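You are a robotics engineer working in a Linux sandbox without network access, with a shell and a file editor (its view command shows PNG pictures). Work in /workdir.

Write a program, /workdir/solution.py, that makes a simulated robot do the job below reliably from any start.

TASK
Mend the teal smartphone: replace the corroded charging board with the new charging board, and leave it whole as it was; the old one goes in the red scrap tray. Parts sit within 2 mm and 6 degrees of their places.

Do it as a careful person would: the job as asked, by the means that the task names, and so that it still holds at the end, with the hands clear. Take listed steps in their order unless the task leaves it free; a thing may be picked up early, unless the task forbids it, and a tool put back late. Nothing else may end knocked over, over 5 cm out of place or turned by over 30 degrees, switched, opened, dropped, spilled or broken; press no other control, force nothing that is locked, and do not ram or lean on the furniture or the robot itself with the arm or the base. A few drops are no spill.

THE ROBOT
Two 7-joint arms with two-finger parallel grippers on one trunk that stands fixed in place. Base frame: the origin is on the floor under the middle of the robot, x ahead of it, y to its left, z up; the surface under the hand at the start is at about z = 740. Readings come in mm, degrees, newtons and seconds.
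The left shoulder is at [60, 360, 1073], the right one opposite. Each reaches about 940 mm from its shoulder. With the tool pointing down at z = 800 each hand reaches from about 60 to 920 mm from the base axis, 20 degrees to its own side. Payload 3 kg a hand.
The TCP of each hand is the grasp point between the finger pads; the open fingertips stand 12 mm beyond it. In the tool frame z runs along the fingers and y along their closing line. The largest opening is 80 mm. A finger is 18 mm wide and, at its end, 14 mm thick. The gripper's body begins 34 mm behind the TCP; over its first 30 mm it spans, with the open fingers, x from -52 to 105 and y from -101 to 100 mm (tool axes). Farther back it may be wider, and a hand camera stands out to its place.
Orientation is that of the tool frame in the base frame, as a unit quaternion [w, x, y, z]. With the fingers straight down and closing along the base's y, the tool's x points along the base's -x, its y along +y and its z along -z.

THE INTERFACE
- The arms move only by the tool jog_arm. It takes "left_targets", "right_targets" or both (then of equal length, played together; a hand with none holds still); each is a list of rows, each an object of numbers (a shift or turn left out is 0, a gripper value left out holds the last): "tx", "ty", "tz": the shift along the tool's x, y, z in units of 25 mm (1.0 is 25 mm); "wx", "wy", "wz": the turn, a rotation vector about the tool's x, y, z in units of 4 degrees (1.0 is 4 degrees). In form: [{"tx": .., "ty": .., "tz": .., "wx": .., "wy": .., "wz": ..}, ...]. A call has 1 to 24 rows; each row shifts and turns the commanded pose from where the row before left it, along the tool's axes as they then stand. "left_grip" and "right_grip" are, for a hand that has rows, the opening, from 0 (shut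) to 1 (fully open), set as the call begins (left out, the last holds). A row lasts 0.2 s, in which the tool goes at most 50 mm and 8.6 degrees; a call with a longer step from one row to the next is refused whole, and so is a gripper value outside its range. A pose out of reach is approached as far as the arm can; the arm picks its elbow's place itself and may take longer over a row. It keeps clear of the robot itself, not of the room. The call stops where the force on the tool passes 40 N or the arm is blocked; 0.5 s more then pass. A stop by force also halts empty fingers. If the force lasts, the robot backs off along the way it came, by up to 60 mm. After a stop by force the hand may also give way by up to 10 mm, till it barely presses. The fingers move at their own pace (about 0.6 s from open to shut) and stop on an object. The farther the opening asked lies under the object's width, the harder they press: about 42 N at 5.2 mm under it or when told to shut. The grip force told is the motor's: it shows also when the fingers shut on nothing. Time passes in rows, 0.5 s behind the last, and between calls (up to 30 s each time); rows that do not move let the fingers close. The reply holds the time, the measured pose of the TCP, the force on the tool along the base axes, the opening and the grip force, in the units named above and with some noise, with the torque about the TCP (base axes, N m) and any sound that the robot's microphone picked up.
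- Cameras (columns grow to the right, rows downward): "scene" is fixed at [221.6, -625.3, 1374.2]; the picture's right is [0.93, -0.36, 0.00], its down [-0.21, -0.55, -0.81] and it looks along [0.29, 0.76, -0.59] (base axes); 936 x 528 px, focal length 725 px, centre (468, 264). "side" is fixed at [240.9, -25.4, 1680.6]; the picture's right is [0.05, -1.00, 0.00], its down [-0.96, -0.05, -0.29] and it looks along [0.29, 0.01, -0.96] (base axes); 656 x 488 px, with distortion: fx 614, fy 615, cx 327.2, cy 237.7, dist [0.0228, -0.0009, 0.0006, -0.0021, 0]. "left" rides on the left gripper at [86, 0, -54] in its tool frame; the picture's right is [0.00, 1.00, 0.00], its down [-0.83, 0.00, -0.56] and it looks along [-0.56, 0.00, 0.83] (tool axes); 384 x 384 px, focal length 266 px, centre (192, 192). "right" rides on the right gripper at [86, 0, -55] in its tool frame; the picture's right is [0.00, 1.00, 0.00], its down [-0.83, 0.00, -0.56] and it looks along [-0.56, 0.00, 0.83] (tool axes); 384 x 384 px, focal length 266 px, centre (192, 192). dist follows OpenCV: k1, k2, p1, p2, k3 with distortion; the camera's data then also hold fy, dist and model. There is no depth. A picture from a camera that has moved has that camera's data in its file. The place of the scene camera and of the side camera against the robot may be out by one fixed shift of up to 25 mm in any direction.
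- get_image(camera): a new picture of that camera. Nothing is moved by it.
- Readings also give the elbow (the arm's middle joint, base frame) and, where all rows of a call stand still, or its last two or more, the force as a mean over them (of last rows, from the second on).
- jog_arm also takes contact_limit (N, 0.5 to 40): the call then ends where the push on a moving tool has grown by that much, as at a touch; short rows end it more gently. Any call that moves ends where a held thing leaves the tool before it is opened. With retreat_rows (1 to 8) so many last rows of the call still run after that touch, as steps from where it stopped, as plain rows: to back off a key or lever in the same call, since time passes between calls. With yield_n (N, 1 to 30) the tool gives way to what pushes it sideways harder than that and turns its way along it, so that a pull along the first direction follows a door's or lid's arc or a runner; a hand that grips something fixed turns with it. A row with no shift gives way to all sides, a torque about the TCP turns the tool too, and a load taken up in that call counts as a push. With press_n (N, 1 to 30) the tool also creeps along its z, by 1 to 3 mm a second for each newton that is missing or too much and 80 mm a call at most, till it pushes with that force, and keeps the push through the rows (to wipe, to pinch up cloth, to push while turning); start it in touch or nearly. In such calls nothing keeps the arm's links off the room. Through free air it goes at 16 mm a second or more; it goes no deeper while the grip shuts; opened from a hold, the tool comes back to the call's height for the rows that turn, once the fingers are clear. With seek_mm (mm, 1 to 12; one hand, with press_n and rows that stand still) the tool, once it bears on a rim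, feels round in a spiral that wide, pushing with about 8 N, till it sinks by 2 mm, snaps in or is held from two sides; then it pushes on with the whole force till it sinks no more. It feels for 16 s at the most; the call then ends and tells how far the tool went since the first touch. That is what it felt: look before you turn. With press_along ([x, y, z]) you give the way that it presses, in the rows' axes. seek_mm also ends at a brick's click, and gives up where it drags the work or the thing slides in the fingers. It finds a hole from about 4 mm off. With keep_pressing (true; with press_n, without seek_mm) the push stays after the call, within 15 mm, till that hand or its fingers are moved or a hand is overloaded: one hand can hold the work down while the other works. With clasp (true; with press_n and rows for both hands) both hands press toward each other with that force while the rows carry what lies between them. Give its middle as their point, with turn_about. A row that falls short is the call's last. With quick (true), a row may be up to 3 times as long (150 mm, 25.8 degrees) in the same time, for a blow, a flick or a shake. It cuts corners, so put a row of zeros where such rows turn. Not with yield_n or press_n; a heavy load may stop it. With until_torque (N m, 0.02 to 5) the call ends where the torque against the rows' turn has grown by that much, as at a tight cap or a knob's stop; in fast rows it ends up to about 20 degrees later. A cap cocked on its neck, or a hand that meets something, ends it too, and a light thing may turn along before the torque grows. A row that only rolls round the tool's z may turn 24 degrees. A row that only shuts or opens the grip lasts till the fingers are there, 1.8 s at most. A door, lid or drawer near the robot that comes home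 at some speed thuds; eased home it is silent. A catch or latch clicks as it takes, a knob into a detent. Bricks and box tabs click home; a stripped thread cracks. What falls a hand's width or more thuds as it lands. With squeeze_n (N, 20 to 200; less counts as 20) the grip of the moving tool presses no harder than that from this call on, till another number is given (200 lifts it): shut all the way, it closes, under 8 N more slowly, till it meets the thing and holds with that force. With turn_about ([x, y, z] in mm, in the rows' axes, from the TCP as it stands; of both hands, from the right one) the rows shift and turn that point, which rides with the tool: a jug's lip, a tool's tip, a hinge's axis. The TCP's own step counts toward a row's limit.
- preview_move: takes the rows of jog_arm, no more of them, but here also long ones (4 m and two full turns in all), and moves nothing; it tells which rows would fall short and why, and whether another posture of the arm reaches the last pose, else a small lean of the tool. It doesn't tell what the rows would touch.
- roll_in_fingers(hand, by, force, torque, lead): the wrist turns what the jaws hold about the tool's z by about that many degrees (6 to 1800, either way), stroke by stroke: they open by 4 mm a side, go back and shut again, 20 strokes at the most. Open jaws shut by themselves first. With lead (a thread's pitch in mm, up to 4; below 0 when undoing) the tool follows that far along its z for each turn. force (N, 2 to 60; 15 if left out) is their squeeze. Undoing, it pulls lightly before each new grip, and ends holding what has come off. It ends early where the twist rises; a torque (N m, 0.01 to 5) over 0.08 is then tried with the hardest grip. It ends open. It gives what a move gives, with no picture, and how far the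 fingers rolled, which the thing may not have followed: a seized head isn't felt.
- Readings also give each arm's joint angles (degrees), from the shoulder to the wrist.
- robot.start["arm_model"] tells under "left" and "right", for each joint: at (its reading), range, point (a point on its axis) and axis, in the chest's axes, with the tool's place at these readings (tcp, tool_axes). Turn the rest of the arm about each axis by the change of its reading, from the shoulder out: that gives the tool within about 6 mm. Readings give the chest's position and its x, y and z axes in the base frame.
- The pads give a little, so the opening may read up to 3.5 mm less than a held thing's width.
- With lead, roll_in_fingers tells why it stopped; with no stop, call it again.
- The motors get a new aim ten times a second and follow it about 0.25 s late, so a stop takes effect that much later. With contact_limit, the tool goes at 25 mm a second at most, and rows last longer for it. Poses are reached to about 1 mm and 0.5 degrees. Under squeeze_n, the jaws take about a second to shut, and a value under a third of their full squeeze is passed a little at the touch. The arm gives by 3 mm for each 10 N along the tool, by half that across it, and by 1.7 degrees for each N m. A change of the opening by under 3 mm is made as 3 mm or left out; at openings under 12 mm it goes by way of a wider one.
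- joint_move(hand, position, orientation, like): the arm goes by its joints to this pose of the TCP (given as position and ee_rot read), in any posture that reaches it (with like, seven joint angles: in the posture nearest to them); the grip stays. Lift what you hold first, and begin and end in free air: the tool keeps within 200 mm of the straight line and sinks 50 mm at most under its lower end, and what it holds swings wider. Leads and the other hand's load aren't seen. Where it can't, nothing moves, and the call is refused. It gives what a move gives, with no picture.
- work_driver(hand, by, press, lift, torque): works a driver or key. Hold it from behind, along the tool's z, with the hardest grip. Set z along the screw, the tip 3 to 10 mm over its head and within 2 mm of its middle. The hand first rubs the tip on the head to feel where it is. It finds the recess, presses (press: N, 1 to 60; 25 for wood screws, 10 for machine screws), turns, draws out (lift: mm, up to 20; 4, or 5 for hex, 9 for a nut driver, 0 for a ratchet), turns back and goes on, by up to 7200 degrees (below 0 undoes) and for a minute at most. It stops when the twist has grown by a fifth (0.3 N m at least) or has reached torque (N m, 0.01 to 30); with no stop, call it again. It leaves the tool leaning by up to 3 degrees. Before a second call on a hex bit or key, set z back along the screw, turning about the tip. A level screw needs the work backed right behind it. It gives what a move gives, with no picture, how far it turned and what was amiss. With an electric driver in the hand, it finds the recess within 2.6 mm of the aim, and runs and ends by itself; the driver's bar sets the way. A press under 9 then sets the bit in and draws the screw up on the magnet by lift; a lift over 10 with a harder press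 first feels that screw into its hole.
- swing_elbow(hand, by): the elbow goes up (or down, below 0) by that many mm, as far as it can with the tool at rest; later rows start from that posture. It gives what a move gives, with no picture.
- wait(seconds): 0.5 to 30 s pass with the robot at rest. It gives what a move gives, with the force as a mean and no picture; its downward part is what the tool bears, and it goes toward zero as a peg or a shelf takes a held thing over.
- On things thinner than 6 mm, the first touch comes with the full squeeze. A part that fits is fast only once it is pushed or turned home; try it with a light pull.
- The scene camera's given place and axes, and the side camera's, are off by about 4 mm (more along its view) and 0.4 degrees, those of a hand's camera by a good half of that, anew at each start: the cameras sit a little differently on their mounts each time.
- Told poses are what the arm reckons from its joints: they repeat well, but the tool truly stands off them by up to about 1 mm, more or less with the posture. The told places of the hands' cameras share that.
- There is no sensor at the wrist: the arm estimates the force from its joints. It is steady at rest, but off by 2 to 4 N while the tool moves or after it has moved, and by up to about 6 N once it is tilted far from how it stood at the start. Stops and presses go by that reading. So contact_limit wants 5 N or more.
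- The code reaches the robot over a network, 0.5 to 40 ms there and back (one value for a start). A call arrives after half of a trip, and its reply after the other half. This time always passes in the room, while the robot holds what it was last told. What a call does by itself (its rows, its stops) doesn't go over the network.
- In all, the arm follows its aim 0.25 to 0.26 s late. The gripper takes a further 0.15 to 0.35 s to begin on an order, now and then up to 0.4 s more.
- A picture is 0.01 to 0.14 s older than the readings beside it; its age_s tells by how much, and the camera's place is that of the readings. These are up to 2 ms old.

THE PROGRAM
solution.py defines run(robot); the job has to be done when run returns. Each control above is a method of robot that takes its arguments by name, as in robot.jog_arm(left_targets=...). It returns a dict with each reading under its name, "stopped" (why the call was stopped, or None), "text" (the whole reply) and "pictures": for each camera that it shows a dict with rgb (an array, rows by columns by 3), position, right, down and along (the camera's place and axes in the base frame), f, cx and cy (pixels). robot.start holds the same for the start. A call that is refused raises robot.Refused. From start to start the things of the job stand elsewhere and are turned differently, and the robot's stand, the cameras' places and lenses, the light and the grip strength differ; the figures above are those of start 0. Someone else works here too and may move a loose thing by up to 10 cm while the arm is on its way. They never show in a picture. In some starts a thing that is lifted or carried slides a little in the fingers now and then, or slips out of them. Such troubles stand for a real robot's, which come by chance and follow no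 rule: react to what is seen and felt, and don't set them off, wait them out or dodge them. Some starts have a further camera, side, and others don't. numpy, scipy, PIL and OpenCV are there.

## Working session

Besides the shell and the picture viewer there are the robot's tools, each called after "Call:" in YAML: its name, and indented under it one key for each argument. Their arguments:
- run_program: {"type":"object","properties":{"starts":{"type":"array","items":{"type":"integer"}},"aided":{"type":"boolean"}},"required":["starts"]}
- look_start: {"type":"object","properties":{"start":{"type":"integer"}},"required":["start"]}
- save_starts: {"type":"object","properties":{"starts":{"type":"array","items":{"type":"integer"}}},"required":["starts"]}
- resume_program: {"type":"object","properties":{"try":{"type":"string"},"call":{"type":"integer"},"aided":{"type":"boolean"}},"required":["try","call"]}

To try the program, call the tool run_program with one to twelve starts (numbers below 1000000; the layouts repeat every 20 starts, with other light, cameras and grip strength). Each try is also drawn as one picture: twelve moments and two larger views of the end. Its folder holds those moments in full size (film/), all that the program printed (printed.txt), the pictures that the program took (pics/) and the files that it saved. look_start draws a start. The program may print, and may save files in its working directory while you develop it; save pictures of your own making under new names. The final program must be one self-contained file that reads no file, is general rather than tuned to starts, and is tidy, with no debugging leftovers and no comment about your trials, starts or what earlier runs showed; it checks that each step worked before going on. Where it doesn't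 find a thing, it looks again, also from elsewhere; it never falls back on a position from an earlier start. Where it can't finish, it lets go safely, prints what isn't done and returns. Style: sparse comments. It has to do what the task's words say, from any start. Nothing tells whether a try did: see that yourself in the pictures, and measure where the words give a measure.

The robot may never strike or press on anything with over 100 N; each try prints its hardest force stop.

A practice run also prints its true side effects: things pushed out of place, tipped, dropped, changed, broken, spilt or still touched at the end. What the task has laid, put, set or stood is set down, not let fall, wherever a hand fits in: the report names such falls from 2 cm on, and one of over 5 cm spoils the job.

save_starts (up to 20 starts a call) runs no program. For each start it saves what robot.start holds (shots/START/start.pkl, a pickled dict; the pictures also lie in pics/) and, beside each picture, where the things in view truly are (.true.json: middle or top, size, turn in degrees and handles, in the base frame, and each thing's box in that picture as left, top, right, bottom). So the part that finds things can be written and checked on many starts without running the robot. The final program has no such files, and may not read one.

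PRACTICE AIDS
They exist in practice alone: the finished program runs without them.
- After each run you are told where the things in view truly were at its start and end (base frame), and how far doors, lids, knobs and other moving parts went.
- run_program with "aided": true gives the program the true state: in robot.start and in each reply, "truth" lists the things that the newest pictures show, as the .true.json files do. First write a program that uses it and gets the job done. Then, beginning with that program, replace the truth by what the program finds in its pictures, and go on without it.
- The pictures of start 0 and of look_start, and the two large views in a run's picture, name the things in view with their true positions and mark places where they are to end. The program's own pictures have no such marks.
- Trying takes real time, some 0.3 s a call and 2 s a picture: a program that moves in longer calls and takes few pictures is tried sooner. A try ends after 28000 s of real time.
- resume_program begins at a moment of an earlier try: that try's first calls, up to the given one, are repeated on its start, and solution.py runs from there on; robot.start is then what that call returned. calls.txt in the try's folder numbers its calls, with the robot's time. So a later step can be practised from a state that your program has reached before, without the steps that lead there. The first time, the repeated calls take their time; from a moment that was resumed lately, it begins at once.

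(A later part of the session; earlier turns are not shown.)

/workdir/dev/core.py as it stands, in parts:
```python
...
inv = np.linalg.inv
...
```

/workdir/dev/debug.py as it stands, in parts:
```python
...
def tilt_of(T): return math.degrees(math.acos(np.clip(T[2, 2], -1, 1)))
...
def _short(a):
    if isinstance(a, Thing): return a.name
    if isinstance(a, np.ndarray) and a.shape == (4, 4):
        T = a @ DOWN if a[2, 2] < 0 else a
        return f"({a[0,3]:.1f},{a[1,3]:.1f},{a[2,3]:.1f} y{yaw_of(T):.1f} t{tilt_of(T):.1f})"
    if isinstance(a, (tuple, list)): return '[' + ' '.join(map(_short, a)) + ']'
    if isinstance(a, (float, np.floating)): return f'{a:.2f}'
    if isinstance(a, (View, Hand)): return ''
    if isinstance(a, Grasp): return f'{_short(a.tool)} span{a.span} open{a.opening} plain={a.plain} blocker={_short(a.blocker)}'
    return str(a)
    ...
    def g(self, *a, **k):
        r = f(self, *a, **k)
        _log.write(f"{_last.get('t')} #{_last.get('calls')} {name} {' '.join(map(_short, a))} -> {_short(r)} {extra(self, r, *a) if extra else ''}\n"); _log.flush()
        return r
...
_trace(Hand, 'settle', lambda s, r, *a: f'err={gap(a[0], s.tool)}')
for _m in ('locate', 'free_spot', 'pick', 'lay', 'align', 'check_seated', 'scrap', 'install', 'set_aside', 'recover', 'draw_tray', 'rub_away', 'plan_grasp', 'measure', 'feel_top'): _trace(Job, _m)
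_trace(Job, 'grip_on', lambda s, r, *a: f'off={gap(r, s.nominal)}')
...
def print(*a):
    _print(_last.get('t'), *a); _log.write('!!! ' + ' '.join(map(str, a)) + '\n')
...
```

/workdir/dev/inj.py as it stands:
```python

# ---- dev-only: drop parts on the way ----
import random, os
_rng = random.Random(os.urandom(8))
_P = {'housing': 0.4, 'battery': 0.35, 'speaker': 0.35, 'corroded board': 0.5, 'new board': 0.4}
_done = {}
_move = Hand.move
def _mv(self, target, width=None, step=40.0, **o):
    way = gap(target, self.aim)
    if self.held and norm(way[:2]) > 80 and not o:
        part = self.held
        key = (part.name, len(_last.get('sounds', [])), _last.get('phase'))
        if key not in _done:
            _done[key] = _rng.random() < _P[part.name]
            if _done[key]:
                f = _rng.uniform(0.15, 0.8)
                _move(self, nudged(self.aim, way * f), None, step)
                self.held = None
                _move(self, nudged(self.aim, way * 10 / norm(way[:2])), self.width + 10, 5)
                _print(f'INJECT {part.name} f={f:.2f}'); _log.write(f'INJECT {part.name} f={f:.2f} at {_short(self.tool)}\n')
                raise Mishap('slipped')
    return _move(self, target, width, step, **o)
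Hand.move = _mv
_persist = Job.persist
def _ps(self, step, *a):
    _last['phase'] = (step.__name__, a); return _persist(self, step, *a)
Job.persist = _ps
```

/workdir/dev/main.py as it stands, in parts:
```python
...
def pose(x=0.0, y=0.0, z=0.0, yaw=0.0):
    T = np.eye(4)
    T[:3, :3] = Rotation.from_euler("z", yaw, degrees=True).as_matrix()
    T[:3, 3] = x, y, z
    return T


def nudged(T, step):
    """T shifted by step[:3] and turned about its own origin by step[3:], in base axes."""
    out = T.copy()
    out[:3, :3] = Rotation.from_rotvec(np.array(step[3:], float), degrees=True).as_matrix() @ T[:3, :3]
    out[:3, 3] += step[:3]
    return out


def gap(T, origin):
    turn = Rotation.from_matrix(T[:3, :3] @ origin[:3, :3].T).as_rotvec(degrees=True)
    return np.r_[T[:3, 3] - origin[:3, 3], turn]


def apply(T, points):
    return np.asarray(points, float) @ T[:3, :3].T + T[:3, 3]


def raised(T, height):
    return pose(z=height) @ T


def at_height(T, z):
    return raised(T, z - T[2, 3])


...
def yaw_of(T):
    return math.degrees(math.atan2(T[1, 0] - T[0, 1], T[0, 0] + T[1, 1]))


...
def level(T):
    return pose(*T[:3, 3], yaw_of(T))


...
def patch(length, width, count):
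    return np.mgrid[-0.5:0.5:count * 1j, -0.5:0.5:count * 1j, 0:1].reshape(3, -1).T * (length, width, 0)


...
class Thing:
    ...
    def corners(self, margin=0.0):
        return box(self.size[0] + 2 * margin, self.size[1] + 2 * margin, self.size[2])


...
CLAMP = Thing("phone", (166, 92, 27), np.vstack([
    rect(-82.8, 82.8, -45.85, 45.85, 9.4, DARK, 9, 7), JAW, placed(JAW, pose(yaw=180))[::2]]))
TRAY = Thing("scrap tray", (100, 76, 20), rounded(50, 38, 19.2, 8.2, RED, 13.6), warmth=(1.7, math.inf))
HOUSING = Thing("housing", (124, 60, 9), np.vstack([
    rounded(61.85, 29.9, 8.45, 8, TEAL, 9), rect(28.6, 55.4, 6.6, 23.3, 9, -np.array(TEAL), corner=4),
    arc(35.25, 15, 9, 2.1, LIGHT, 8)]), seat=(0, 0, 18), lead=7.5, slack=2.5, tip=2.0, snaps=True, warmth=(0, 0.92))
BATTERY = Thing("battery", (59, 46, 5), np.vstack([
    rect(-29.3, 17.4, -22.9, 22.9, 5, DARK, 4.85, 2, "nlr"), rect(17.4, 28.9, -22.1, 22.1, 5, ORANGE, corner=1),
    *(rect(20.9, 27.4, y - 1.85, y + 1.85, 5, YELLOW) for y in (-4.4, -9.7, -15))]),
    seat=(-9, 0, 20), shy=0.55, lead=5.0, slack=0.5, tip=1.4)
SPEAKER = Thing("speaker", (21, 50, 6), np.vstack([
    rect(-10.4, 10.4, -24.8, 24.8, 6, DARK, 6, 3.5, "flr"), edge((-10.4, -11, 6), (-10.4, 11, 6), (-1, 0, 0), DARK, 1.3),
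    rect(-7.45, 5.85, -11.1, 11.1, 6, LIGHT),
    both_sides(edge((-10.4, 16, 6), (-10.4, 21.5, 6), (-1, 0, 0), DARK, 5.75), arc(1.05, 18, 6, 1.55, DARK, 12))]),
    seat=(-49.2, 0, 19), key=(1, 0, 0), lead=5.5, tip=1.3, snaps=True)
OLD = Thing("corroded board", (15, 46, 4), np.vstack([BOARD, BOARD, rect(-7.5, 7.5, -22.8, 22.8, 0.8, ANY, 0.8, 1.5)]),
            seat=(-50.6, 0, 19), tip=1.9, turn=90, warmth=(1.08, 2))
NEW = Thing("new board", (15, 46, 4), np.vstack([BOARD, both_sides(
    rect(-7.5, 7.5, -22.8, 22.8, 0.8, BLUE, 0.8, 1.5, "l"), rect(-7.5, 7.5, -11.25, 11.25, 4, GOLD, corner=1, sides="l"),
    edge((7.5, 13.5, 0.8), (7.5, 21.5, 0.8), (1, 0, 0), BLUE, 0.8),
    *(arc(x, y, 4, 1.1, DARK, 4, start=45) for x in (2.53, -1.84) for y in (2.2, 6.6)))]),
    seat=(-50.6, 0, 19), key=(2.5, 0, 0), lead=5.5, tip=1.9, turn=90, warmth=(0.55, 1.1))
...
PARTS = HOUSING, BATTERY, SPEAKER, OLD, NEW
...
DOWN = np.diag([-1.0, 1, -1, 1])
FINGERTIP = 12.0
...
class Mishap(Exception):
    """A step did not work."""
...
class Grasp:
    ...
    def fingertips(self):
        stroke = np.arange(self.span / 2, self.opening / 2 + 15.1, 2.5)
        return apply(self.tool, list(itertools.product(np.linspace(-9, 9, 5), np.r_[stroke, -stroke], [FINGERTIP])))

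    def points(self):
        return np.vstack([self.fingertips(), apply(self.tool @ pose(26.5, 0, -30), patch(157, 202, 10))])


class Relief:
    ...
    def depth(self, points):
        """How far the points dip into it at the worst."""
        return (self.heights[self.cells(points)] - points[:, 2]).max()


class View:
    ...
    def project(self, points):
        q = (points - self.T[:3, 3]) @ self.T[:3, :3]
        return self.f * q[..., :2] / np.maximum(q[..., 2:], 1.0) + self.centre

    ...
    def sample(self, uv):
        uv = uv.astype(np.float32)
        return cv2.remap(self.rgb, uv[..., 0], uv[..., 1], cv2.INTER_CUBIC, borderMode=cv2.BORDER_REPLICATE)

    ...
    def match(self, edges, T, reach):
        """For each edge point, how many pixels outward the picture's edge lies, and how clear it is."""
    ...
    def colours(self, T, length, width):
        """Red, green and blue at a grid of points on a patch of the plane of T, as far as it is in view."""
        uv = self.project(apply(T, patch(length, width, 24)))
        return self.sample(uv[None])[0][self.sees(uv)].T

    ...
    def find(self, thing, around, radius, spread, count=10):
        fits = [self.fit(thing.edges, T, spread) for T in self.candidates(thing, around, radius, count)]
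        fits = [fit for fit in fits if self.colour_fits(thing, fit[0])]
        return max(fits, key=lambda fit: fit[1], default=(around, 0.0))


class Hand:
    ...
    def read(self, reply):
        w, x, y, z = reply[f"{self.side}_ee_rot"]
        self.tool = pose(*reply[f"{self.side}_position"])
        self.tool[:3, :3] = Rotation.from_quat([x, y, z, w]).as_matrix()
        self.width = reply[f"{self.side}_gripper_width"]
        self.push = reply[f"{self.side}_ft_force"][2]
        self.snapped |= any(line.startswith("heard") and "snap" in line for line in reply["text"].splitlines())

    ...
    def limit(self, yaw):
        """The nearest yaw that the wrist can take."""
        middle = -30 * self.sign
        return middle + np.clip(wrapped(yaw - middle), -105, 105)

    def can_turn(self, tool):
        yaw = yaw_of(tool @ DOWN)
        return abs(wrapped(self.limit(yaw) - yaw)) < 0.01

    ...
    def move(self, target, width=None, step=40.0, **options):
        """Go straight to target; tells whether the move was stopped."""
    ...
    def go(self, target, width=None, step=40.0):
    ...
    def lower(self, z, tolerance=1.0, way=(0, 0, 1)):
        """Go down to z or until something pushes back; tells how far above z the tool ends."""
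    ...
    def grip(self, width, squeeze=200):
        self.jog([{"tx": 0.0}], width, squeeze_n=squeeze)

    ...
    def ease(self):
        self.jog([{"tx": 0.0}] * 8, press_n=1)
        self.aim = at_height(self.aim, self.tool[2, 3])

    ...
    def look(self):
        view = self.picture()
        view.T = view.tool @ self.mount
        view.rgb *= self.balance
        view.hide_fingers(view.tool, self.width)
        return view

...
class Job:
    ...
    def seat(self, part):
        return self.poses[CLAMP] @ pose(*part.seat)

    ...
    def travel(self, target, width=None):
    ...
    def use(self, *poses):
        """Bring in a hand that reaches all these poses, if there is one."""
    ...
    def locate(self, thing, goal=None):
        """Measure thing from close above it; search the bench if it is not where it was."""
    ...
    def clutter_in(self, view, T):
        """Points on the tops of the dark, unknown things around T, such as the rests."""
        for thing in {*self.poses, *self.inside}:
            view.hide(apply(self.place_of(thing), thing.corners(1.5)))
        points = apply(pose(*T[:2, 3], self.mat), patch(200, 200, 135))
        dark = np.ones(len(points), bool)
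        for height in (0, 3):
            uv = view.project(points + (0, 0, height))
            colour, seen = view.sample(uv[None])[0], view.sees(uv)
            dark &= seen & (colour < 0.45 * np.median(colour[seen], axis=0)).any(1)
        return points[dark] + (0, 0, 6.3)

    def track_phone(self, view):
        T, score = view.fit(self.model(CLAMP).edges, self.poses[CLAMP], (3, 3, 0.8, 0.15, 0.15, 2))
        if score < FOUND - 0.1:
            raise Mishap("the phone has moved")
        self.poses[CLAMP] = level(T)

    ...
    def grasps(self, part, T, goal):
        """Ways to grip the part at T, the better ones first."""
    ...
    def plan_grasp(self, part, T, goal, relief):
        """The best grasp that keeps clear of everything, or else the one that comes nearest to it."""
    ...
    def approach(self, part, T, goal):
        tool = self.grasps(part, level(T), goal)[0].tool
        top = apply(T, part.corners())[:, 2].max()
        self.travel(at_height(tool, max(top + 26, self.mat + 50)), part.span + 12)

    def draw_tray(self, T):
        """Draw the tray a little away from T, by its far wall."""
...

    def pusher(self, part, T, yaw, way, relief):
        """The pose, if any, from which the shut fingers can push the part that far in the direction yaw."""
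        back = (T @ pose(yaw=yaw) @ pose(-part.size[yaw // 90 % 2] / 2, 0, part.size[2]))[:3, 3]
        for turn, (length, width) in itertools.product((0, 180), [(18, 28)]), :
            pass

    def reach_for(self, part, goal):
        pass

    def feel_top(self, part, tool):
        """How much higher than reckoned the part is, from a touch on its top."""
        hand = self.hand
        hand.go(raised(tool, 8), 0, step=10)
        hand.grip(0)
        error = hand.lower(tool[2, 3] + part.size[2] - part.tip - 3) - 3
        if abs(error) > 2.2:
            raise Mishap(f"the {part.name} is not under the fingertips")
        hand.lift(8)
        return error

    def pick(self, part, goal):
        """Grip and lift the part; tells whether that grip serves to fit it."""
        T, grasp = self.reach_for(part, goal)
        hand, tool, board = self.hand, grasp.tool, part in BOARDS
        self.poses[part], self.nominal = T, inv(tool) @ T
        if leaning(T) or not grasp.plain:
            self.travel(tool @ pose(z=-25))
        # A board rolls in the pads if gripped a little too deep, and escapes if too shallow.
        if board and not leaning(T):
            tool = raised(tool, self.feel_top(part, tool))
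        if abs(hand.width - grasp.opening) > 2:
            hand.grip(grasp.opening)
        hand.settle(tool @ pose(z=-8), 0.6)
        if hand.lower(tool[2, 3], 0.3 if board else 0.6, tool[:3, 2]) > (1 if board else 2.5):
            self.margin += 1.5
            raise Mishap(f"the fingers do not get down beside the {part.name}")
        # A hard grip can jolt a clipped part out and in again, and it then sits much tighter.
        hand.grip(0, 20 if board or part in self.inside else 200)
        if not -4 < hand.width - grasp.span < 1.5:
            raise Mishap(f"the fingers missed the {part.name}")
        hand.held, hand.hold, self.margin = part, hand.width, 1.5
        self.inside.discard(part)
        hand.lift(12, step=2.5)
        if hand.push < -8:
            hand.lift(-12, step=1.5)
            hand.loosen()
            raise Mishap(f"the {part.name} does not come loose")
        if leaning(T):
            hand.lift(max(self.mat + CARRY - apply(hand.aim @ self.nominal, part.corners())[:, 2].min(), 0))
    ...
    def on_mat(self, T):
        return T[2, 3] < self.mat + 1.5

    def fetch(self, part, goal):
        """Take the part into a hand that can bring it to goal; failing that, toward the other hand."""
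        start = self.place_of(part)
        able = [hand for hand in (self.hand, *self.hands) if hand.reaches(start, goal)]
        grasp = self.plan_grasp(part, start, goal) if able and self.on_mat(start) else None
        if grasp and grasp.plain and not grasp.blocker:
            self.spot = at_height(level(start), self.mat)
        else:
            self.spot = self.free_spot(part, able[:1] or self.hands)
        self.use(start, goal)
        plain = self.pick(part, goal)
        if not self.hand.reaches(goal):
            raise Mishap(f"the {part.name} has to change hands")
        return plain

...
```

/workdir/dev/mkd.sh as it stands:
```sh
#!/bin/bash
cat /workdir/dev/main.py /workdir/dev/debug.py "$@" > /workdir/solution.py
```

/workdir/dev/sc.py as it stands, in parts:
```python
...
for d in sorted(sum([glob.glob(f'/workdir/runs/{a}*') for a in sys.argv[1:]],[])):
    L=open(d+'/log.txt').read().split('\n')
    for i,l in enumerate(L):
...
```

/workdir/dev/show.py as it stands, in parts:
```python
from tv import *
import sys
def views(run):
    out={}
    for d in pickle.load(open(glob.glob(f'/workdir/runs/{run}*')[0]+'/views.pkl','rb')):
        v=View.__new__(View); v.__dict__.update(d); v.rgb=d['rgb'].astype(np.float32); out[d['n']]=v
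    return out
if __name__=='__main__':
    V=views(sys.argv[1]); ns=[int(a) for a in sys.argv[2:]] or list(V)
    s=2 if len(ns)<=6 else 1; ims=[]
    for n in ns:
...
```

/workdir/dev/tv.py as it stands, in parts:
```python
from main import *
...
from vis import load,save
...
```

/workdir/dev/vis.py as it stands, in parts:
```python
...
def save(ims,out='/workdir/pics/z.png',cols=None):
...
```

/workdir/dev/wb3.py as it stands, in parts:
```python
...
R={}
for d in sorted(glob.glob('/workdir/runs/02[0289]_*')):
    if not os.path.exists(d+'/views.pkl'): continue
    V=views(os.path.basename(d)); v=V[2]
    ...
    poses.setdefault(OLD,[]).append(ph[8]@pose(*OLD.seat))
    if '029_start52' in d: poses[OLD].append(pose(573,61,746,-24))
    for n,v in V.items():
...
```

```bash
cd /workdir/dev; python3 - <<'E'
s=open('main.py').read()
def rep(a,b,n=1):
    global s
    assert s.count(a)==n,(a,s.count(a))
    s=s.replace(a,b)
def between(a,b,new):
    global s
    i=s.index(a); j=s.index(b,i)
    s=s[:i]+new+s[j:]
between("    def pusher(","    def feel_top(",'''    def pusher(self, part, T, yaw, way, relief):
        """The pose, if there is one, from which the shut fingers can push the part that far toward its own yaw."""
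        frame = pose(*T[:2, 3], 0, yaw_of(T) + yaw)
        rear = apply(inv(frame) @ T, part.corners())[:, 0].min() - 4
        top = (T @ pose(yaw=yaw) @ pose(-part.size[yaw // 90 % 2] / 2, 0, part.size[2]))[2, 3]
        for turn, length, width in ((0, 18, 28), (180, 18, 28), (90, 28, 18), (270, 28, 18)):
            z = relief.depth(apply(frame @ pose(rear + (way + 4 - length) / 2), patch(length + way + 4, width, 30))) + 1.5
            tool = frame @ pose(rear - length / 2, 0, z + FINGERTIP, turn) @ DOWN
            if z < top - 1.8 and self.hand.can_turn(tool):
                return tool

    def shoves(self, part, T, goal):
        """For each side of the part, the shift that is to give the fingers room and the pose to push from; best first."""
        relief, options = self.relief(part, T), {}
        underside = patch(part.size[0] - 5, part.size[1] - 5, 20)
        for yaw in (0, 90, 180, 270):
            for way in (12, 24, 36, 48, 60):
                shift = way * pose(yaw=yaw_of(T) + yaw)[:3, 0]
                there = pose(*shift) @ T
                if relief.depth(apply(there, underside)) > max(relief.depth(apply(T, underside)), 0) + 2:
                    break
                if relief.depth(apply(at_height(level(there), self.mat), underside)) < 1:
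                    there = at_height(level(there), self.mat)
                clear, tool = self.plan_grasp(part, there, goal, relief).clear, self.pusher(part, T, yaw, way, relief)
                options[yaw] = way + 70 * (tool is None) if clear else 300 + 70 * (tool is None) - way, shift, tool
                if clear:
                    break
        return [option[1:] for option in sorted(options.values(), key=lambda option: option[0])]

    def shove(self, part, T, shift, tool):
        """Slide the part with the shut fingers: from behind it, or else by rubbing on its top."""
        hand, ahead, top = self.hand, shift / norm(shift), apply(T, part.corners())[:, 2].max()
        if tool is not None:
            self.travel(at_height(tool, top + FINGERTIP + 8), 0)
            hand.grip(0)
            if hand.lower(tool[2, 3], 0.5) < 2:
                hand.move(pose(*(shift + 6 * ahead)) @ hand.aim, step=4, contact_limit=10)
                hand.move(pose(*(-3 * ahead)) @ hand.aim)
        else:
            yaw = min((math.degrees(math.atan2(y, x)) for x, y, _ in (ahead, -ahead)), key=abs)
            self.travel(pose(*(T[:2, 3] + 3 * ahead[:2]), top + FINGERTIP + 8, hand.limit(yaw)) @ DOWN, 0)
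            hand.grip(0)
            if hand.lower(T[2, 3] + FINGERTIP + 1.5) > 1:
                hand.move(pose(*(30 * ahead)) @ hand.aim, step=3, press_n=7)
                hand.ease()
        hand.aim = level(hand.tool @ DOWN) @ DOWN
        hand.go(at_height(hand.aim, top + FINGERTIP + 10), step=6)

    def reach_for(self, part, goal):
        """Measure the part, make room around it if need be, and give its pose and a grasp."""
        if part in self.inside:
            self.use(self.seat(part))
            self.approach(part, self.seat(part), goal)
            self.track_phone(self.hand.look())
            return self.seat(part), self.grasps(part, self.seat(part), goal)[0]
        T, vain = None, 0
        for _ in range(7):
            before, T = T, self.locate(part, goal)
            grasp = self.plan_grasp(part, T, goal, self.relief(part, T))
            if grasp.clear:
                return T, grasp
            outside = (np.abs((inv(self.poses[TRAY]) @ T)[:2, 3]) > (50, 38)).any()
            if outside and self.draws < 3 and self.plan_grasp(part, T, goal, self.relief(part, T, False)).clear:
                self.draw_tray(T)
            elif shoves := self.shoves(part, T, goal):
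                vain = vain + 1 if before is not None and norm(gap(T, before)) < 4 else 0
                self.shove(part, T, *shoves[vain % len(shoves)])
            self.use(T, goal)
        raise Mishap(f"there is no room for the fingers beside the {part.name}")

''')
rep("""            self.margin += 1.5
""","""            self.bumps.append(raised(np.eye(4), hand.tool[2, 3] - grasp.tool[2, 3])[:3, 3] + grasp.fingertips())
""")
rep("raised(np.eye(4), hand.tool[2, 3] - grasp.tool[2, 3])[:3, 3] + grasp.fingertips()","apply(hand.tool @ inv(grasp.tool), grasp.fingertips())")
rep("hand.held, hand.hold, self.margin = part, hand.width, 1.5","hand.held, hand.hold, self.bumps = part, hand.width, []")
rep("""        grasp = self.plan_grasp(part, start, goal) if able and self.on_mat(start) else None
        if grasp and grasp.plain and not grasp.blocker:
""","""        grasp = able and self.on_mat(start) and self.plan_grasp(part, start, goal, self.relief(part, start))
        if grasp and grasp.plain and grasp.clear:
""")
open('main.py','w').write(s)
d=open('debug.py').read()
d=d.replace("blocker={_short(a.blocker)}","clear={a.clear}").replace("'rub_away', 'plan_grasp', ","'shove', 'reach_for', ")
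d=d.replace("    if isinstance(a, (tuple, list))","    if isinstance(a, np.ndarray): return str(a)\n    if isinstance(a, (tuple, list))")
open('debug.py','w').write(d)
E
cat > t8.py <<'E'
from show import *
import os
pts=np.array([(11.5,s*(40+y),z) for s in (1,-1) for y in (14,16,18,20) for z in (-18,-21,-24,-27)])
def wviews(run):
    V=views(run); v=V[2]
    c=np.median(v.sample(v.project(apply(v.tool,pts))[None])[0],0)
    for v in V.values(): v.rgb=v.rgb*(c.mean()/c)
    return V
class H(Hand):
    def __init__(s): s.sign=1
def job(phone,tray,poses,inside):
    j=Job.__new__(Job); j.hand=H(); j.poses={CLAMP:phone,TRAY:tray,**poses}; j.inside=set(inside); j.mat=phone[2,3]; j.bumps=[]; j.clutter=np.empty((0,3)); return j
def sh(T): 
    if T is None: return None
    R=T@DOWN; return (T[:3,3].round(1).tolist(),round(yaw_of(R),1),round(tilt_of(R),1))
if __name__=='__main__':
    V=wviews('029_start46'); v=V[42]; T=pose(510.2,235.6,746,10.1)
    j=job(pose(630.4,141,746.4),pose(662,-2,745.3,163),{BATTERY:T,HOUSING:pose(640,253,746),OLD:pose(664,-2,750)},{NEW,SPEAKER})
    j.clutter=j.clutter_in(v,T); print(len(j.clutter))
    t=time.time(); r=j.relief(BATTERY,T); g=j.plan_grasp(BATTERY,T,j.seat(BATTERY),r); print(sh(g.tool),g.span,g.opening,g.plain,g.clear,time.time()-t)
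    print([(s,sh(t)) for s,t in j.shoves(BATTERY,T,j.seat(BATTERY))])
    ims=[cv2.cvtColor(((r.heights[::-1,::-1]-740)*8).clip(0,255).astype(np.uint8),cv2.COLOR_GRAY2BGR)]
    T=pose(485.1,239.5,759.4)@nudged(np.eye(4),(0,0,0,-25.4,0,0))
    j=job(pose(480.7,190.5,745.7),pose(409,-39,745.3,23),{HOUSING:T,NEW:pose(430,55,753)},{OLD,SPEAKER,BATTERY})
    t=time.time(); r=j.relief(HOUSING,T); g=j.plan_grasp(HOUSING,T,j.seat(HOUSING),r); print(sh(g.tool),g.span,g.opening,g.plain,g.clear,r.depth(g.points()),time.time()-t)
    t=time.time(); S=j.shoves(HOUSING,T,j.seat(HOUSING)); print(*[(s,sh(t)) for s,t in S],time.time()-t,sep='\n')
    T2=pose(*S[0][0])@T; g=j.plan_grasp(HOUSING,T2,j.seat(HOUSING),r); print(sh(g.tool),g.span,g.opening,g.plain,g.clear,r.depth(g.points()))
    ims.append(cv2.cvtColor(((r.heights[::-1,::-1]-740)*8).clip(0,255).astype(np.uint8),cv2.COLOR_GRAY2BGR))
    save(ims,cols=2)
E
python3 t8.py
```

```text
208
([498.6, 233.5, 759.4], 10.1, 0.0) 46 58 False True 0.004666805267333984
[(array([11.81,  2.1 ,  0.  ]), ([468.4, 228.1, 759.5], 10.1, 0.0)), (array([-11.81,  -2.1 ,   0.  ]), ([552.0, 243.1, 759.5], 10.1, 0.0)), (array([  2.1 , -11.81,   0.  ]), None)]
([532.2, 243.8, 771.8], 0.0, 16.9) 60 72 False False 0.6338608121059224 0.010841846466064453
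(array([ 0., 12.,  0.]), ([485.1, 199.4, 784.2], -90.0, 0.0))
(array([24.,  0.,  0.]), ([410.1, 239.5, 768.6], 0.0, 0.0))
(array([-36.,   0.,   0.]), ([560.1, 239.5, 768.6], -0.0, 0.0))
0.05630660057067871
([485.1, 255.8, 771.8], 0.0, 16.9) 60 67 False True -0.793582501788137
```

```bash
cd /workdir/dev; python3 - <<'E'
s=open('main.py').read()
def rep(a,b,n=1):
    global s
    assert s.count(a)==n,(a,s.count(a))
    s=s.replace(a,b)
rep("""        underside = patch(part.size[0] - 5, part.size[1] - 5, 20)
""","""        underside = patch(part.size[0] - 5, part.size[1] - 5, 20)
        propped = underside[apply(T, underside)[:, 2] > self.mat + 3]
""")
rep("""                if relief.depth(apply(at_height(level(there), self.mat), underside)) < 1:
                    there = at_height(level(there), self.mat)
""","""                if relief.depth(apply(at_height(level(there), self.mat), underside)) < 1:
                    there = at_height(level(there), self.mat)
                elif relief.depth(apply(there, propped)) < relief.depth(apply(T, propped)) - 3:
                    continue  # it would sink, and no one knows how
""")
rep("points[:, 2]).max()\n","points[:, 2]).max(initial=-99)\n")
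open('main.py','w').write(s)
E
python3 t8.py; cat > t9.py <<'E'
from t8 import *
import re
TH={t.name:t for t in (CLAMP,TRAY,*PARTS)}
res=[]
for d in sorted(glob.glob('/workdir/runs/02[289]_*')):
    if not os.path.exists(d+'/views.pkl'): continue
    V=wviews(os.path.basename(d)); poses={}; n=0
    for l in open(d+'/log.txt'):
        m=re.match(r'\s+pic(\d+)',l)
        if m: n=int(m[1])
        m=re.match(r'\S+ #\d+ locate ([a-z ]+?) (?:\(.*\) )?-> \(([-\d.]+),([-\d.]+),([-\d.]+) y([-\d.]+) t([\d.]+)',l)
        if m:
            th=TH[m[1]]; T=pose(*map(float,m.groups()[1:5])); poses[th]=T
            if th in PARTS and TRAY in poses and float(m[6])<4:
                j=job(poses[CLAMP],poses[TRAY],poses,[]); v=V[n]; v.hidden=v.hidden.copy()
                c=j.clutter_in(v,T)
                q=apply(inv(T),c); near=(np.abs(q[:,:2])<np.array(th.size[:2])/2+22).all(1).sum()
                res.append((near,len(c),os.path.basename(d),n,v,c))
res.sort(key=lambda r:-r[0]); print(len(res),[(int(r[0]),r[2][1:3]+r[2][-3:],r[3]) for r in res if r[0]>0])
ims=[]; seen=set()
for near,k,name,n,v,c in res:
    if (name,near//60) in seen or len(ims)>=15: continue
    seen.add((name,near//60))
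    im=v.rgb.clip(0,255).astype(np.uint8)[:,:,::-1].copy()
    for u in v.project(c-(0,0,3)): cv2.circle(im,tuple(np.round(u).astype(int)),1,(0,0,255),-1)
    im=im[::-1,::-1].copy(); cv2.putText(im,f'{name} {n}',(5,18),0,.5,(0,255,255),2); ims.append(im)
save(ims,cols=5)
E
python3 t9.py
```

```text
208
([498.6, 233.5, 759.4], 10.1, 0.0) 46 58 False True 0.0050432682037353516
[(array([11.81,  2.1 ,  0.  ]), ([468.4, 228.1, 759.5], 10.1, 0.0)), (array([-11.81,  -2.1 ,   0.  ]), ([552.0, 243.1, 759.5], 10.1, 0.0)), (array([  2.1 , -11.81,   0.  ]), None)]
([532.2, 243.8, 771.8], 0.0, 16.9) 60 72 False False 0.6338608121059224 0.0116729736328125
(array([ 0., 12.,  0.]), ([485.1, 199.4, 784.2], -90.0, 0.0))
(array([24.,  0.,  0.]), ([410.1, 239.5, 768.6], 0.0, 0.0))
(array([-36.,   0.,   0.]), ([560.1, 239.5, 768.6], -0.0, 0.0))
0.059351205825805664
([485.1, 255.8, 771.8], 0.0, 16.9) 60 67 False True -0.793582501788137
239 [(133, '22t56', 54), (130, '22t56', 55), (121, '29t46', 57), (119, '29t46', 54), (118, '29t46', 62), (118, '29t46', 69), (116, '29t46', 53), (116, '29t46', 58), (116, '29t46', 70), (115, '29t46', 45), (115, '29t46', 46), (115, '29t46', 66), (114, '29t46', 49), (114, '29t46', 65), (112, '29t46', 61), (111, '29t46', 50), (110, '29t46', 42), (106, '29t46', 41), (95, '29t45', 37), (92, '29t45', 39), (68, '29t41', 56), (66, '29t41', 54), (66, '29t45', 48), (66, '29t45', 49), (49, '22t41', 26), (45, '22t41', 28), (40, '28t47', 28), (38, '28t47', 26), (24, '22t47', 32), (20, '22t47', 30), (12, '28t44', 12), (10, '29t46', 26), (9, '28t44', 46), (9, '28t57', 31), (7, '29t46', 28), (6, '28t57', 33), (1, '22t54', 29)]
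```

View /workdir/pics/z.png

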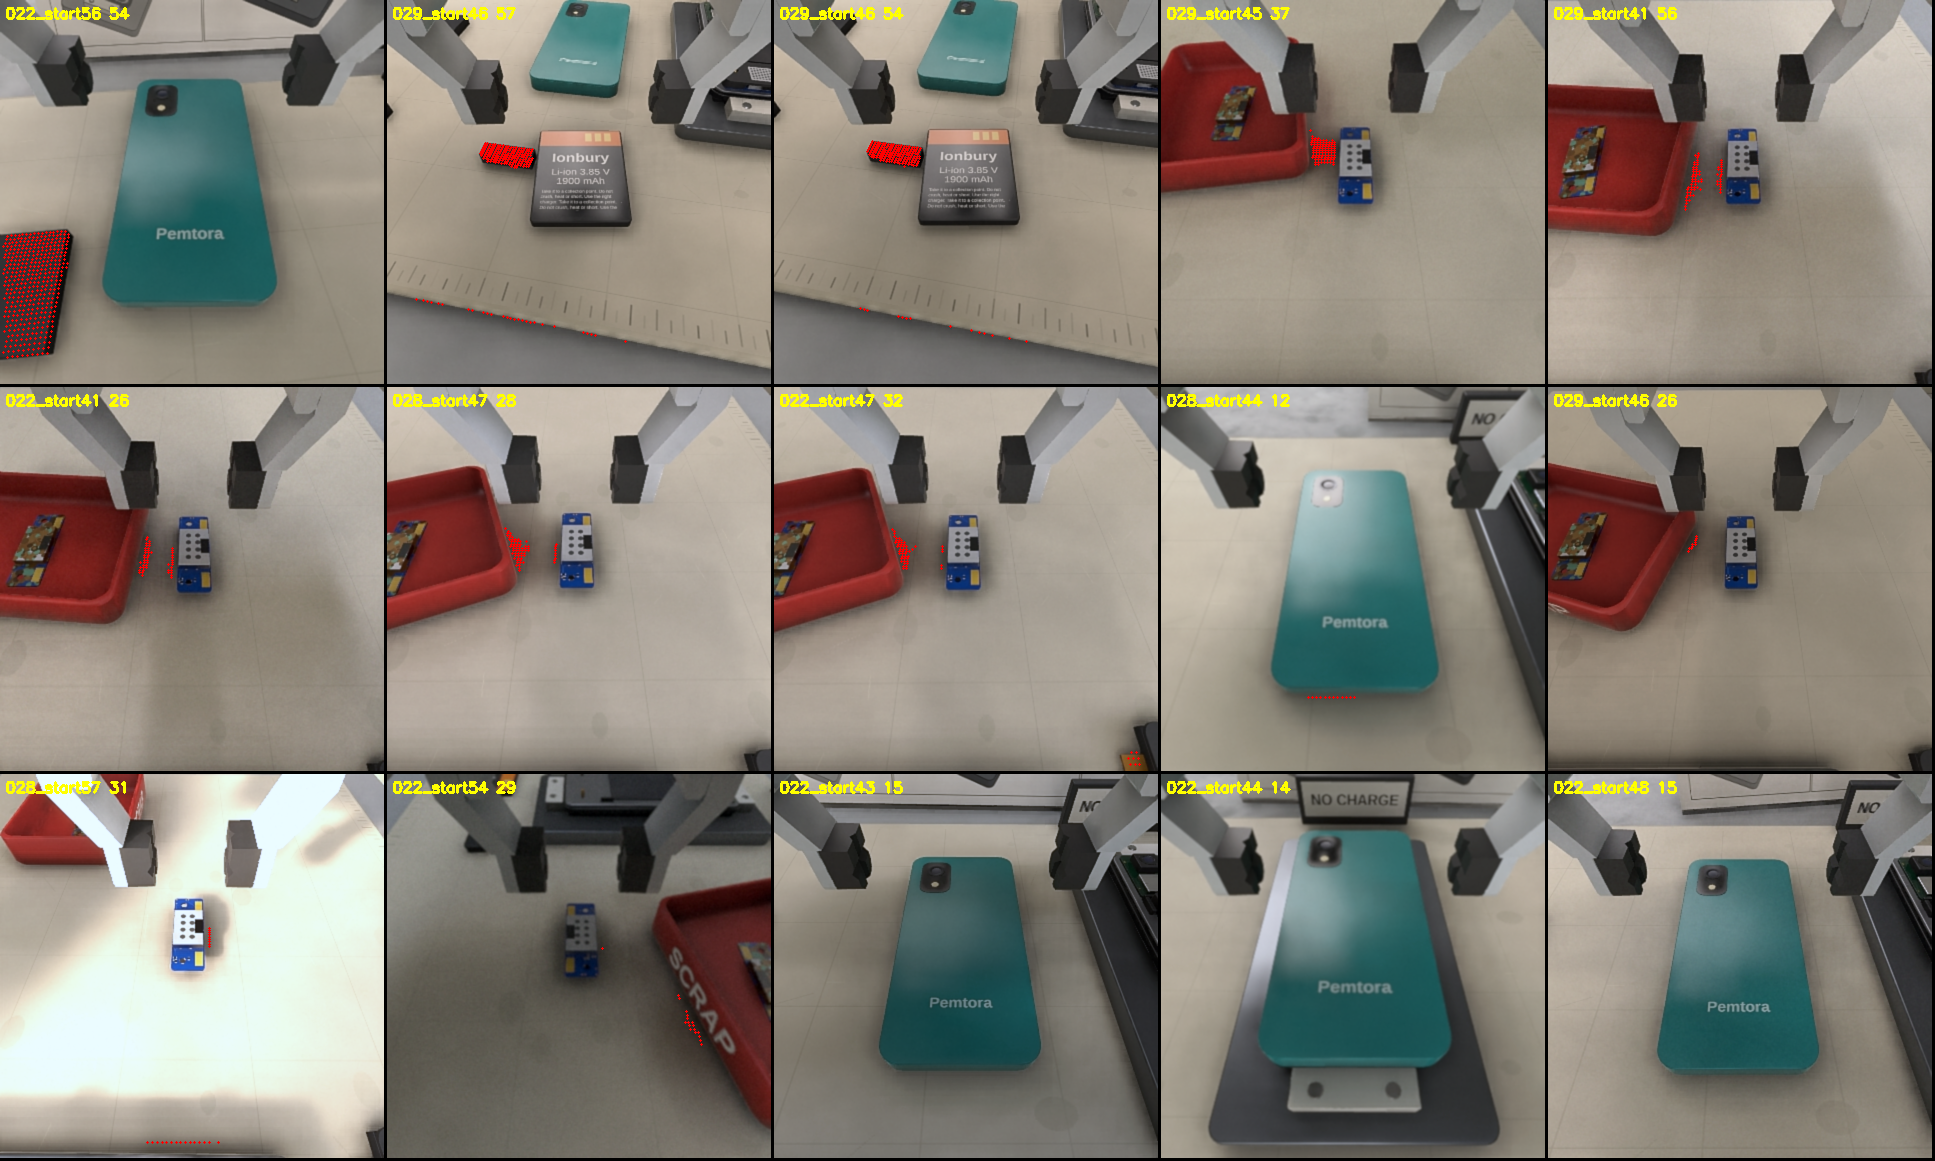

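```bash
cd /workdir/dev; sed -i 's/apply(T, underside)\[:, 2\] > self.mat + 3\]/apply(T, underside)[:, 2] > self.mat + 8]/; s/(colour < 0.45 \* np.median(colour\[seen\], axis=0)).any(1)/(colour < 0.36 * np.median(colour[seen], axis=0)).all(1)/' main.py; python3 t8.py; python3 t9.py; cat > t10.py <<'E'
from t8 import *
# darkness of the narrow rest in the overviews
for d in sorted(glob.glob('/workdir/runs/02[02]_*')):
    if not os.path.exists(d+'/views.pkl'): continue
    V=wviews(os.path.basename(d)); ph=[T for v in V.values() for name,e,T in v.items if name=='phone'][8]
    if abs(yaw_of(ph))>90: ph=ph@pose(yaw=180)
    out=[]
    for n,v in V.items():
        P=ph@pose(-110,135,7); c=v.colours(P,4,18); m=v.colours(ph@pose(-140,135),10,30)
        if c.shape[1]>500 and m.shape[1]>500: out.append((np.median(c,1)/np.median(m,1)).max())
    print(os.path.basename(d)[-2:],np.round(np.percentile(out,[0,50,100]),2) if out else None,end='; ')
E
python3 t10.py
```

```text
148
([498.6, 233.5, 759.4], 10.1, 0.0) 46 58 False True 0.004874467849731445
[(array([11.81,  2.1 ,  0.  ]), ([468.4, 228.1, 759.5], 10.1, 0.0)), (array([-11.81,  -2.1 ,   0.  ]), ([552.0, 243.1, 759.5], 10.1, 0.0)), (array([  2.1 , -11.81,   0.  ]), None)]
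([532.2, 243.8, 771.8], 0.0, 16.9) 60 72 False False 0.6338608121059224 0.011100530624389648
(array([24.,  0.,  0.]), ([410.1, 239.5, 768.6], 0.0, 0.0))
(array([-36.,   0.,   0.]), ([560.1, 239.5, 768.6], -0.0, 0.0))
(array([ 0., 48.,  0.]), ([485.1, 199.4, 784.2], -90.0, 0.0))
0.05857729911804199
([556.2, 243.8, 771.8], 0.0, 16.9) 60 67 False True -0.793582501788137
239 [(105, '29t46', 45), (105, '29t46', 46), (105, '29t46', 54), (105, '29t46', 57), (105, '29t46', 58), (105, '29t46', 62), (104, '29t46', 50), (104, '29t46', 65), (104, '29t46', 66), (104, '29t46', 69), (104, '29t46', 70), (103, '29t46', 42), (103, '29t46', 49), (103, '29t46', 53), (102, '29t46', 61), (97, '29t46', 41), (65, '29t45', 48), (64, '29t45', 49), (54, '22t56', 55), (50, '22t56', 54)]
25 [0.61 0.77 1.12]; 41 [0.67 0.81 0.86]; 42 [0.82 0.88 0.92]; 45 [0.55 0.63 0.85]; 46 [0.81 0.87 1.05]; 49 [0.45 0.77 1.04]; 51 [0.36 0.64 1.01]; 52 [0.73 0.86 0.95]; 41 [0.67 0.82 0.84]; 43 [0.54 0.86 0.95]; 44 [0.86 0.87 0.9 ]; 47 [0.65 0.77 0.82]; 48 [0.84 0.88 0.94]; 50 [0.47 0.67 0.73]; 53 [0.67 0.84 1.07]; 54 [0.44 0.58 0.83]; 55 [0.79 0.82 0.91]; 56 [0.49 0.55 0.73]; 57 [0.37 0.88 0.99]; 58 [0.74 0.78 0.9 ]; 
```

```bash
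cd /workdir/dev; cat > t11.py <<'E'
from t8 import *
V=wviews('029_start46'); v=V[42]; T=pose(510.2,235.6,746,10.1)
j=job(pose(630.4,141,746.4),pose(662,-2,745.3,163),{BATTERY:T,HOUSING:pose(640,253,746),OLD:pose(664,-2,750)},{NEW,SPEAKER})
c=j.clutter_in(v,T); c=c[norm(c[:,:2]-(515,270),axis=1)<25]; print(c.min(0)-(630.4,141,0),c.max(0)-(630.4,141,0))
E
python3 t11.py; python3 show.py 029_start45 48 49 37
```

```text
[-120.2   121.47  752.7 ] [-109.75  149.82  752.7 ]
```

View /workdir/pics/z.png

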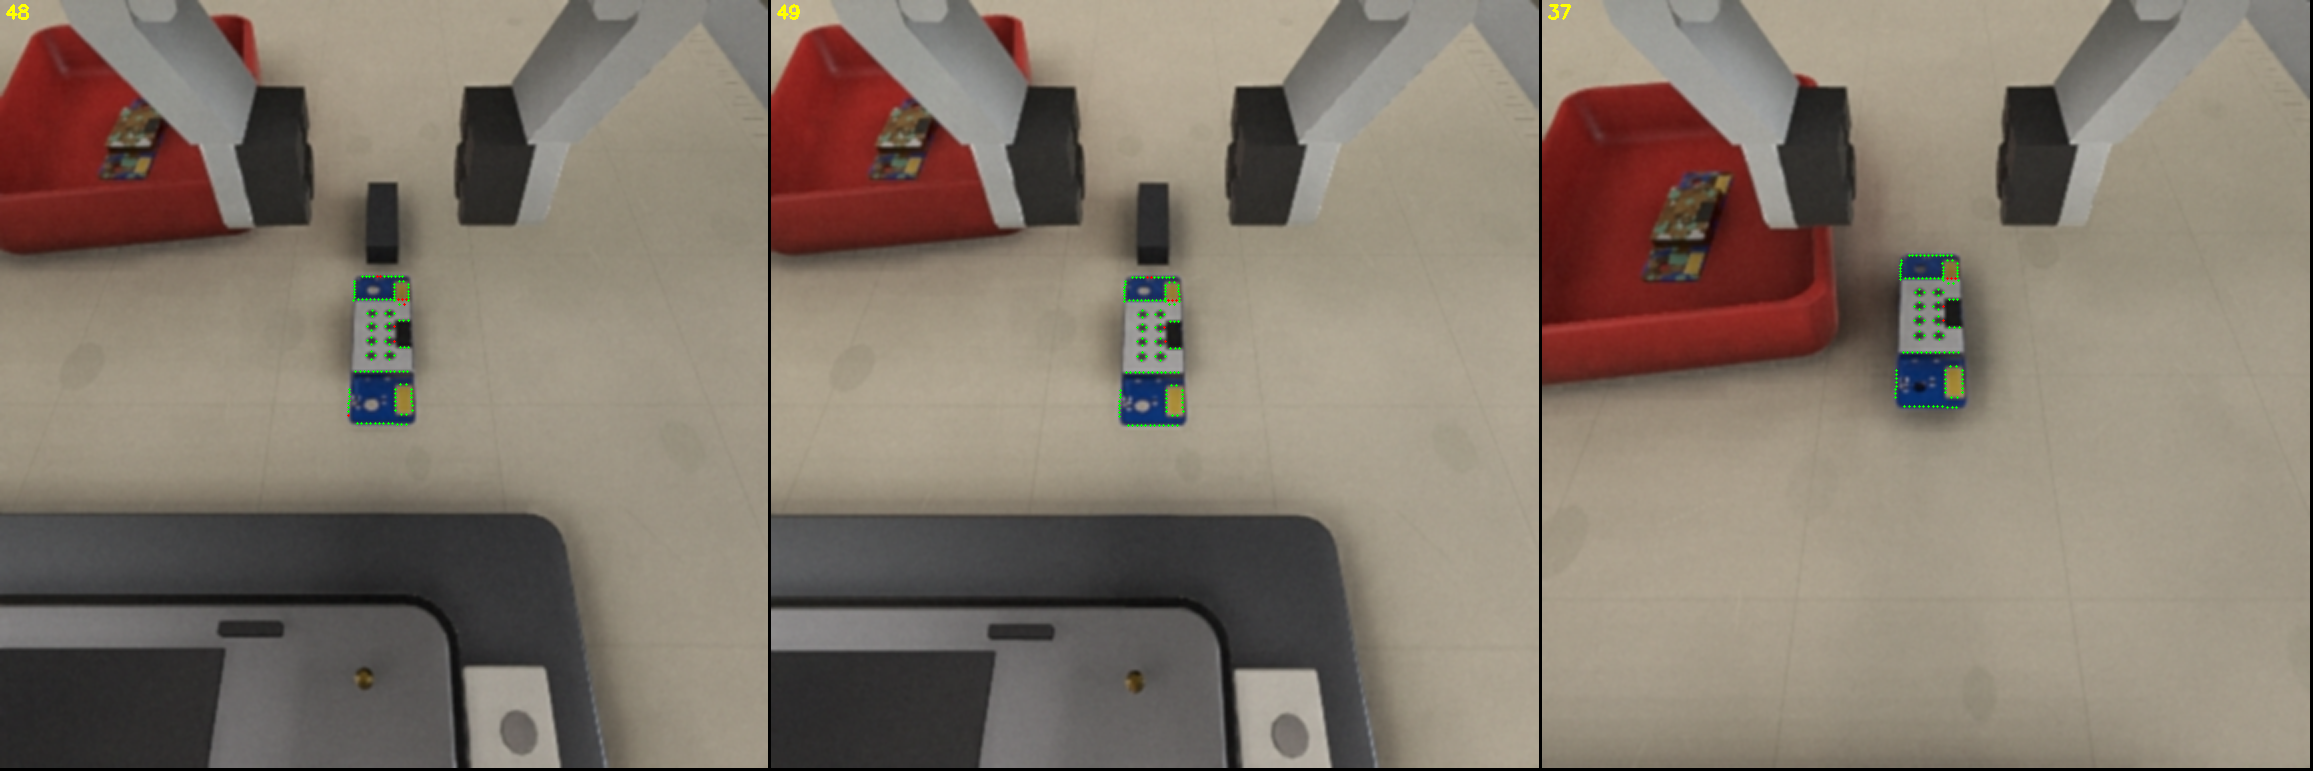

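```bash
cd /workdir/dev; sed -i 's/pose(-110,135,7)/pose(-115,135,7)/' t10.py; python3 t10.py; cat > t12.py <<'E'
from t8 import *
import re
full,empty=[],[]
for d in sorted(glob.glob('/workdir/runs/02[0289]_*')):
    if not os.path.exists(d+'/views.pkl'): continue
    V=wviews(os.path.basename(d)); n=0; laid=False
    for l in open(d+'/log.txt'):
        m=re.match(r'\s+pic(\d+)',l)
        if m: n=int(m[1])
        if ' lay corroded' in l: laid=True
        m=re.match(r'\S+ #\d+ locate scrap tray -> \(([-\d.]+),([-\d.]+),([-\d.]+) y([-\d.]+)',l)
        if m:
            T=pose(*map(float,m.groups())); red,green,blue=V[n].colours(raised(T,6),84,60)
            foreign = (np.abs(green - blue) > 0.3 * np.maximum(green, blue) + 5) & (green + blue > 0.7 * red) | (green > red)
            (full if laid else empty).append(foreign.sum())
print('\nempty',sorted(empty)[-8:],'full',sorted(full)[:12],len(full),'limit',.02*576)
V=wviews('029_start52')
for n,c in ((32,(529,140)),(33,(490,140)),(34,(620,140)),(36,(490,-29)),(38,(620,-29)),(35,(490,310))):
    for h in (3,20):
        T,s=V[n].find(OLD,pose(*c,746+h),210,(5,5,5,1,1,5)); print(n,h,T[:3,3].round(0),round(yaw_of(T)),round(s,2),end=' | ')
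    print()
E
python3 t12.py
```

```text
25 [0.36 0.37 0.38]; 41 [0.36 0.37 0.37]; 42 [0.37 0.37 0.38]; 45 [0.36 0.37 0.37]; 46 [0.36 0.37 0.38]; 49 [0.36 0.37 0.4 ]; 51 [0.35 0.36 0.38]; 52 [0.34 0.35 0.39]; 41 [0.36 0.37 0.37]; 43 [0.35 0.36 0.38]; 44 [0.37 0.37 0.37]; 47 [0.36 0.37 0.39]; 48 [0.36 0.37 0.38]; 50 [0.35 0.37 0.38]; 53 [0.35 0.38 0.39]; 54 [0.34 0.35 0.36]; 55 [0.33 0.36 0.37]; 56 [0.36 0.37 0.39]; 57 [0.38 0.39 0.41]; 58 [0.36 0.37 0.37]; 
empty [np.int64(0), np.int64(0), np.int64(0), np.int64(0), np.int64(0), np.int64(0), np.int64(0), np.int64(0)] full [np.int64(12), np.int64(12), np.int64(12), np.int64(12), np.int64(13), np.int64(13), np.int64(13), np.int64(13), np.int64(13), np.int64(13), np.int64(13), np.int64(14)] 87 limit 11.52
32 3 [574.  61. 746.] -24 0.96 | 32 20 [566.  65. 758.] -23 0.76 | 
33 3 [573.  61. 746.] -24 0.94 | 33 20 [561.  67. 763.] -23 0.72 | 
34 3 [574.  61. 746.] -24 0.95 | 34 20 [572.  63. 753.] -23 0.86 | 
36 3 [572.  60. 747.] -24 0.88 | 36 20 [514.   4. 764.] -180 0.71 | 
38 3 [573.  61. 746.] -24 0.94 | 38 20 [571.  58. 753.] -24 0.85 | 
35 3 [457. 195. 753.] 180 0.56 | 35 20 [454. 198. 761.] 180 0.53 | 
```

```bash
cd /workdir/dev; sed -i 's/colour < 0.36 \*/colour < 0.46 */' main.py; python3 t9.py; cat > t12.py <<'E'
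from t8 import *
import re
full,empty=[],[]
for d in sorted(glob.glob('/workdir/runs/02[0289]_*')):
    if not os.path.exists(d+'/views.pkl'): continue
    V=wviews(os.path.basename(d)); n=0; laid=False
    for l in open(d+'/log.txt'):
        m=re.match(r'\s+pic(\d+)',l)
        if m: n=int(m[1])
        if ' lay corroded' in l: laid=True
        m=re.match(r'\S+ #\d+ locate scrap tray -> \(([-\d.]+),([-\d.]+),([-\d.]+) y([-\d.]+)',l)
        if m:
            T=pose(*map(float,m.groups())); red,green,blue=V[n].colours(raised(T,6),84,60); gb=np.maximum(green,blue)
            f=[(gb>0.7*red).sum(),(gb>0.8*red).sum(),(gb>0.9*red).sum(),((gb>0.6*red)&(np.abs(green-blue)>0.2*gb)).sum(),((gb>0.7*red)&(np.abs(green-blue)>0.15*gb)).sum(),100*V[n].find(OLD,raised(T,4),45,(5,5,5,1,1,5))[1]]
            (full if laid else empty).append(f)
print(np.percentile(empty,[50,95,100],axis=0)); print(np.percentile(full,[0,5,50],axis=0))
E
python3 t12.py
```

```text
239 [(131, '22t56', 54), (130, '22t56', 55), (120, '29t46', 57), (119, '29t46', 54), (119, '29t46', 69), (118, '29t46', 58), (118, '29t46', 62), (117, '29t46', 70), (116, '29t46', 46), (116, '29t46', 53), (116, '29t46', 66), (115, '29t46', 45), (115, '29t46', 49), (113, '29t46', 61), (113, '29t46', 65), (111, '29t46', 50), (110, '29t46', 42), (106, '29t46', 41), (66, '29t45', 48), (66, '29t45', 49), (48, '29t45', 37), (35, '29t41', 54), (34, '29t41', 56), (34, '29t45', 39), (23, '22t41', 28), (21, '22t41', 26), (11, '28t44', 12), (11, '28t47', 28), (8, '28t44', 46), (7, '22t47', 32), (7, '28t47', 26), (2, '29t46', 26), (1, '22t47', 30)]
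[[ 0.    0.    0.    0.    0.   37.33]
 [ 0.    0.    0.    0.    0.   57.62]
 [ 0.    0.    0.    0.    0.   62.88]]
[[60.   34.   18.   30.   36.   86.32]
 [62.   40.   21.3  31.   38.   87.16]
 [66.   48.   27.   37.   43.   88.89]]
```

```bash
cd /workdir/dev; python3 - <<'E'
s=open('main.py').read()
def rep(a,b,n=1):
    global s
    assert s.count(a)==n,(a,s.count(a))
    s=s.replace(a,b)
rep("colour < 0.46 *","colour < 0.41 *")
rep("""        foreign = (np.abs(green - blue) > 0.3 * np.maximum(green, blue) + 5) & (green + blue > 0.7 * red) | (green > red)
        return foreign.sum() > 0.02 * 24 ** 2
""","""        other = np.maximum(green, blue)
        foreign = (other > 0.6 * red) & (np.abs(green - blue) > 0.2 * other)  # neither red nor glare
        return foreign.sum() > 0.02 * len(red)
""")
open('main.py','w').write(s)
E
python3 t9.py; cd ..; sed -i "s/_P = .*/_P = {'housing': 0.6, 'battery': 0.5, 'speaker': 0.5, 'corroded board': 0.6, 'new board': 0.6}/" dev/inj.py; bash dev/mkd.sh dev/inj.py
```

```text
239 [(130, '22t56', 54), (127, '22t56', 55), (107, '29t46', 45), (107, '29t46', 54), (107, '29t46', 57), (107, '29t46', 62), (106, '29t46', 46), (106, '29t46', 66), (106, '29t46', 69), (105, '29t46', 42), (105, '29t46', 58), (105, '29t46', 61), (104, '29t46', 49), (104, '29t46', 50), (104, '29t46', 53), (104, '29t46', 65), (104, '29t46', 70), (103, '29t46', 41), (66, '29t45', 48), (66, '29t45', 49), (11, '29t45', 37), (5, '29t45', 39), (3, '29t41', 54), (2, '29t41', 56), (1, '22t41', 26)]
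```

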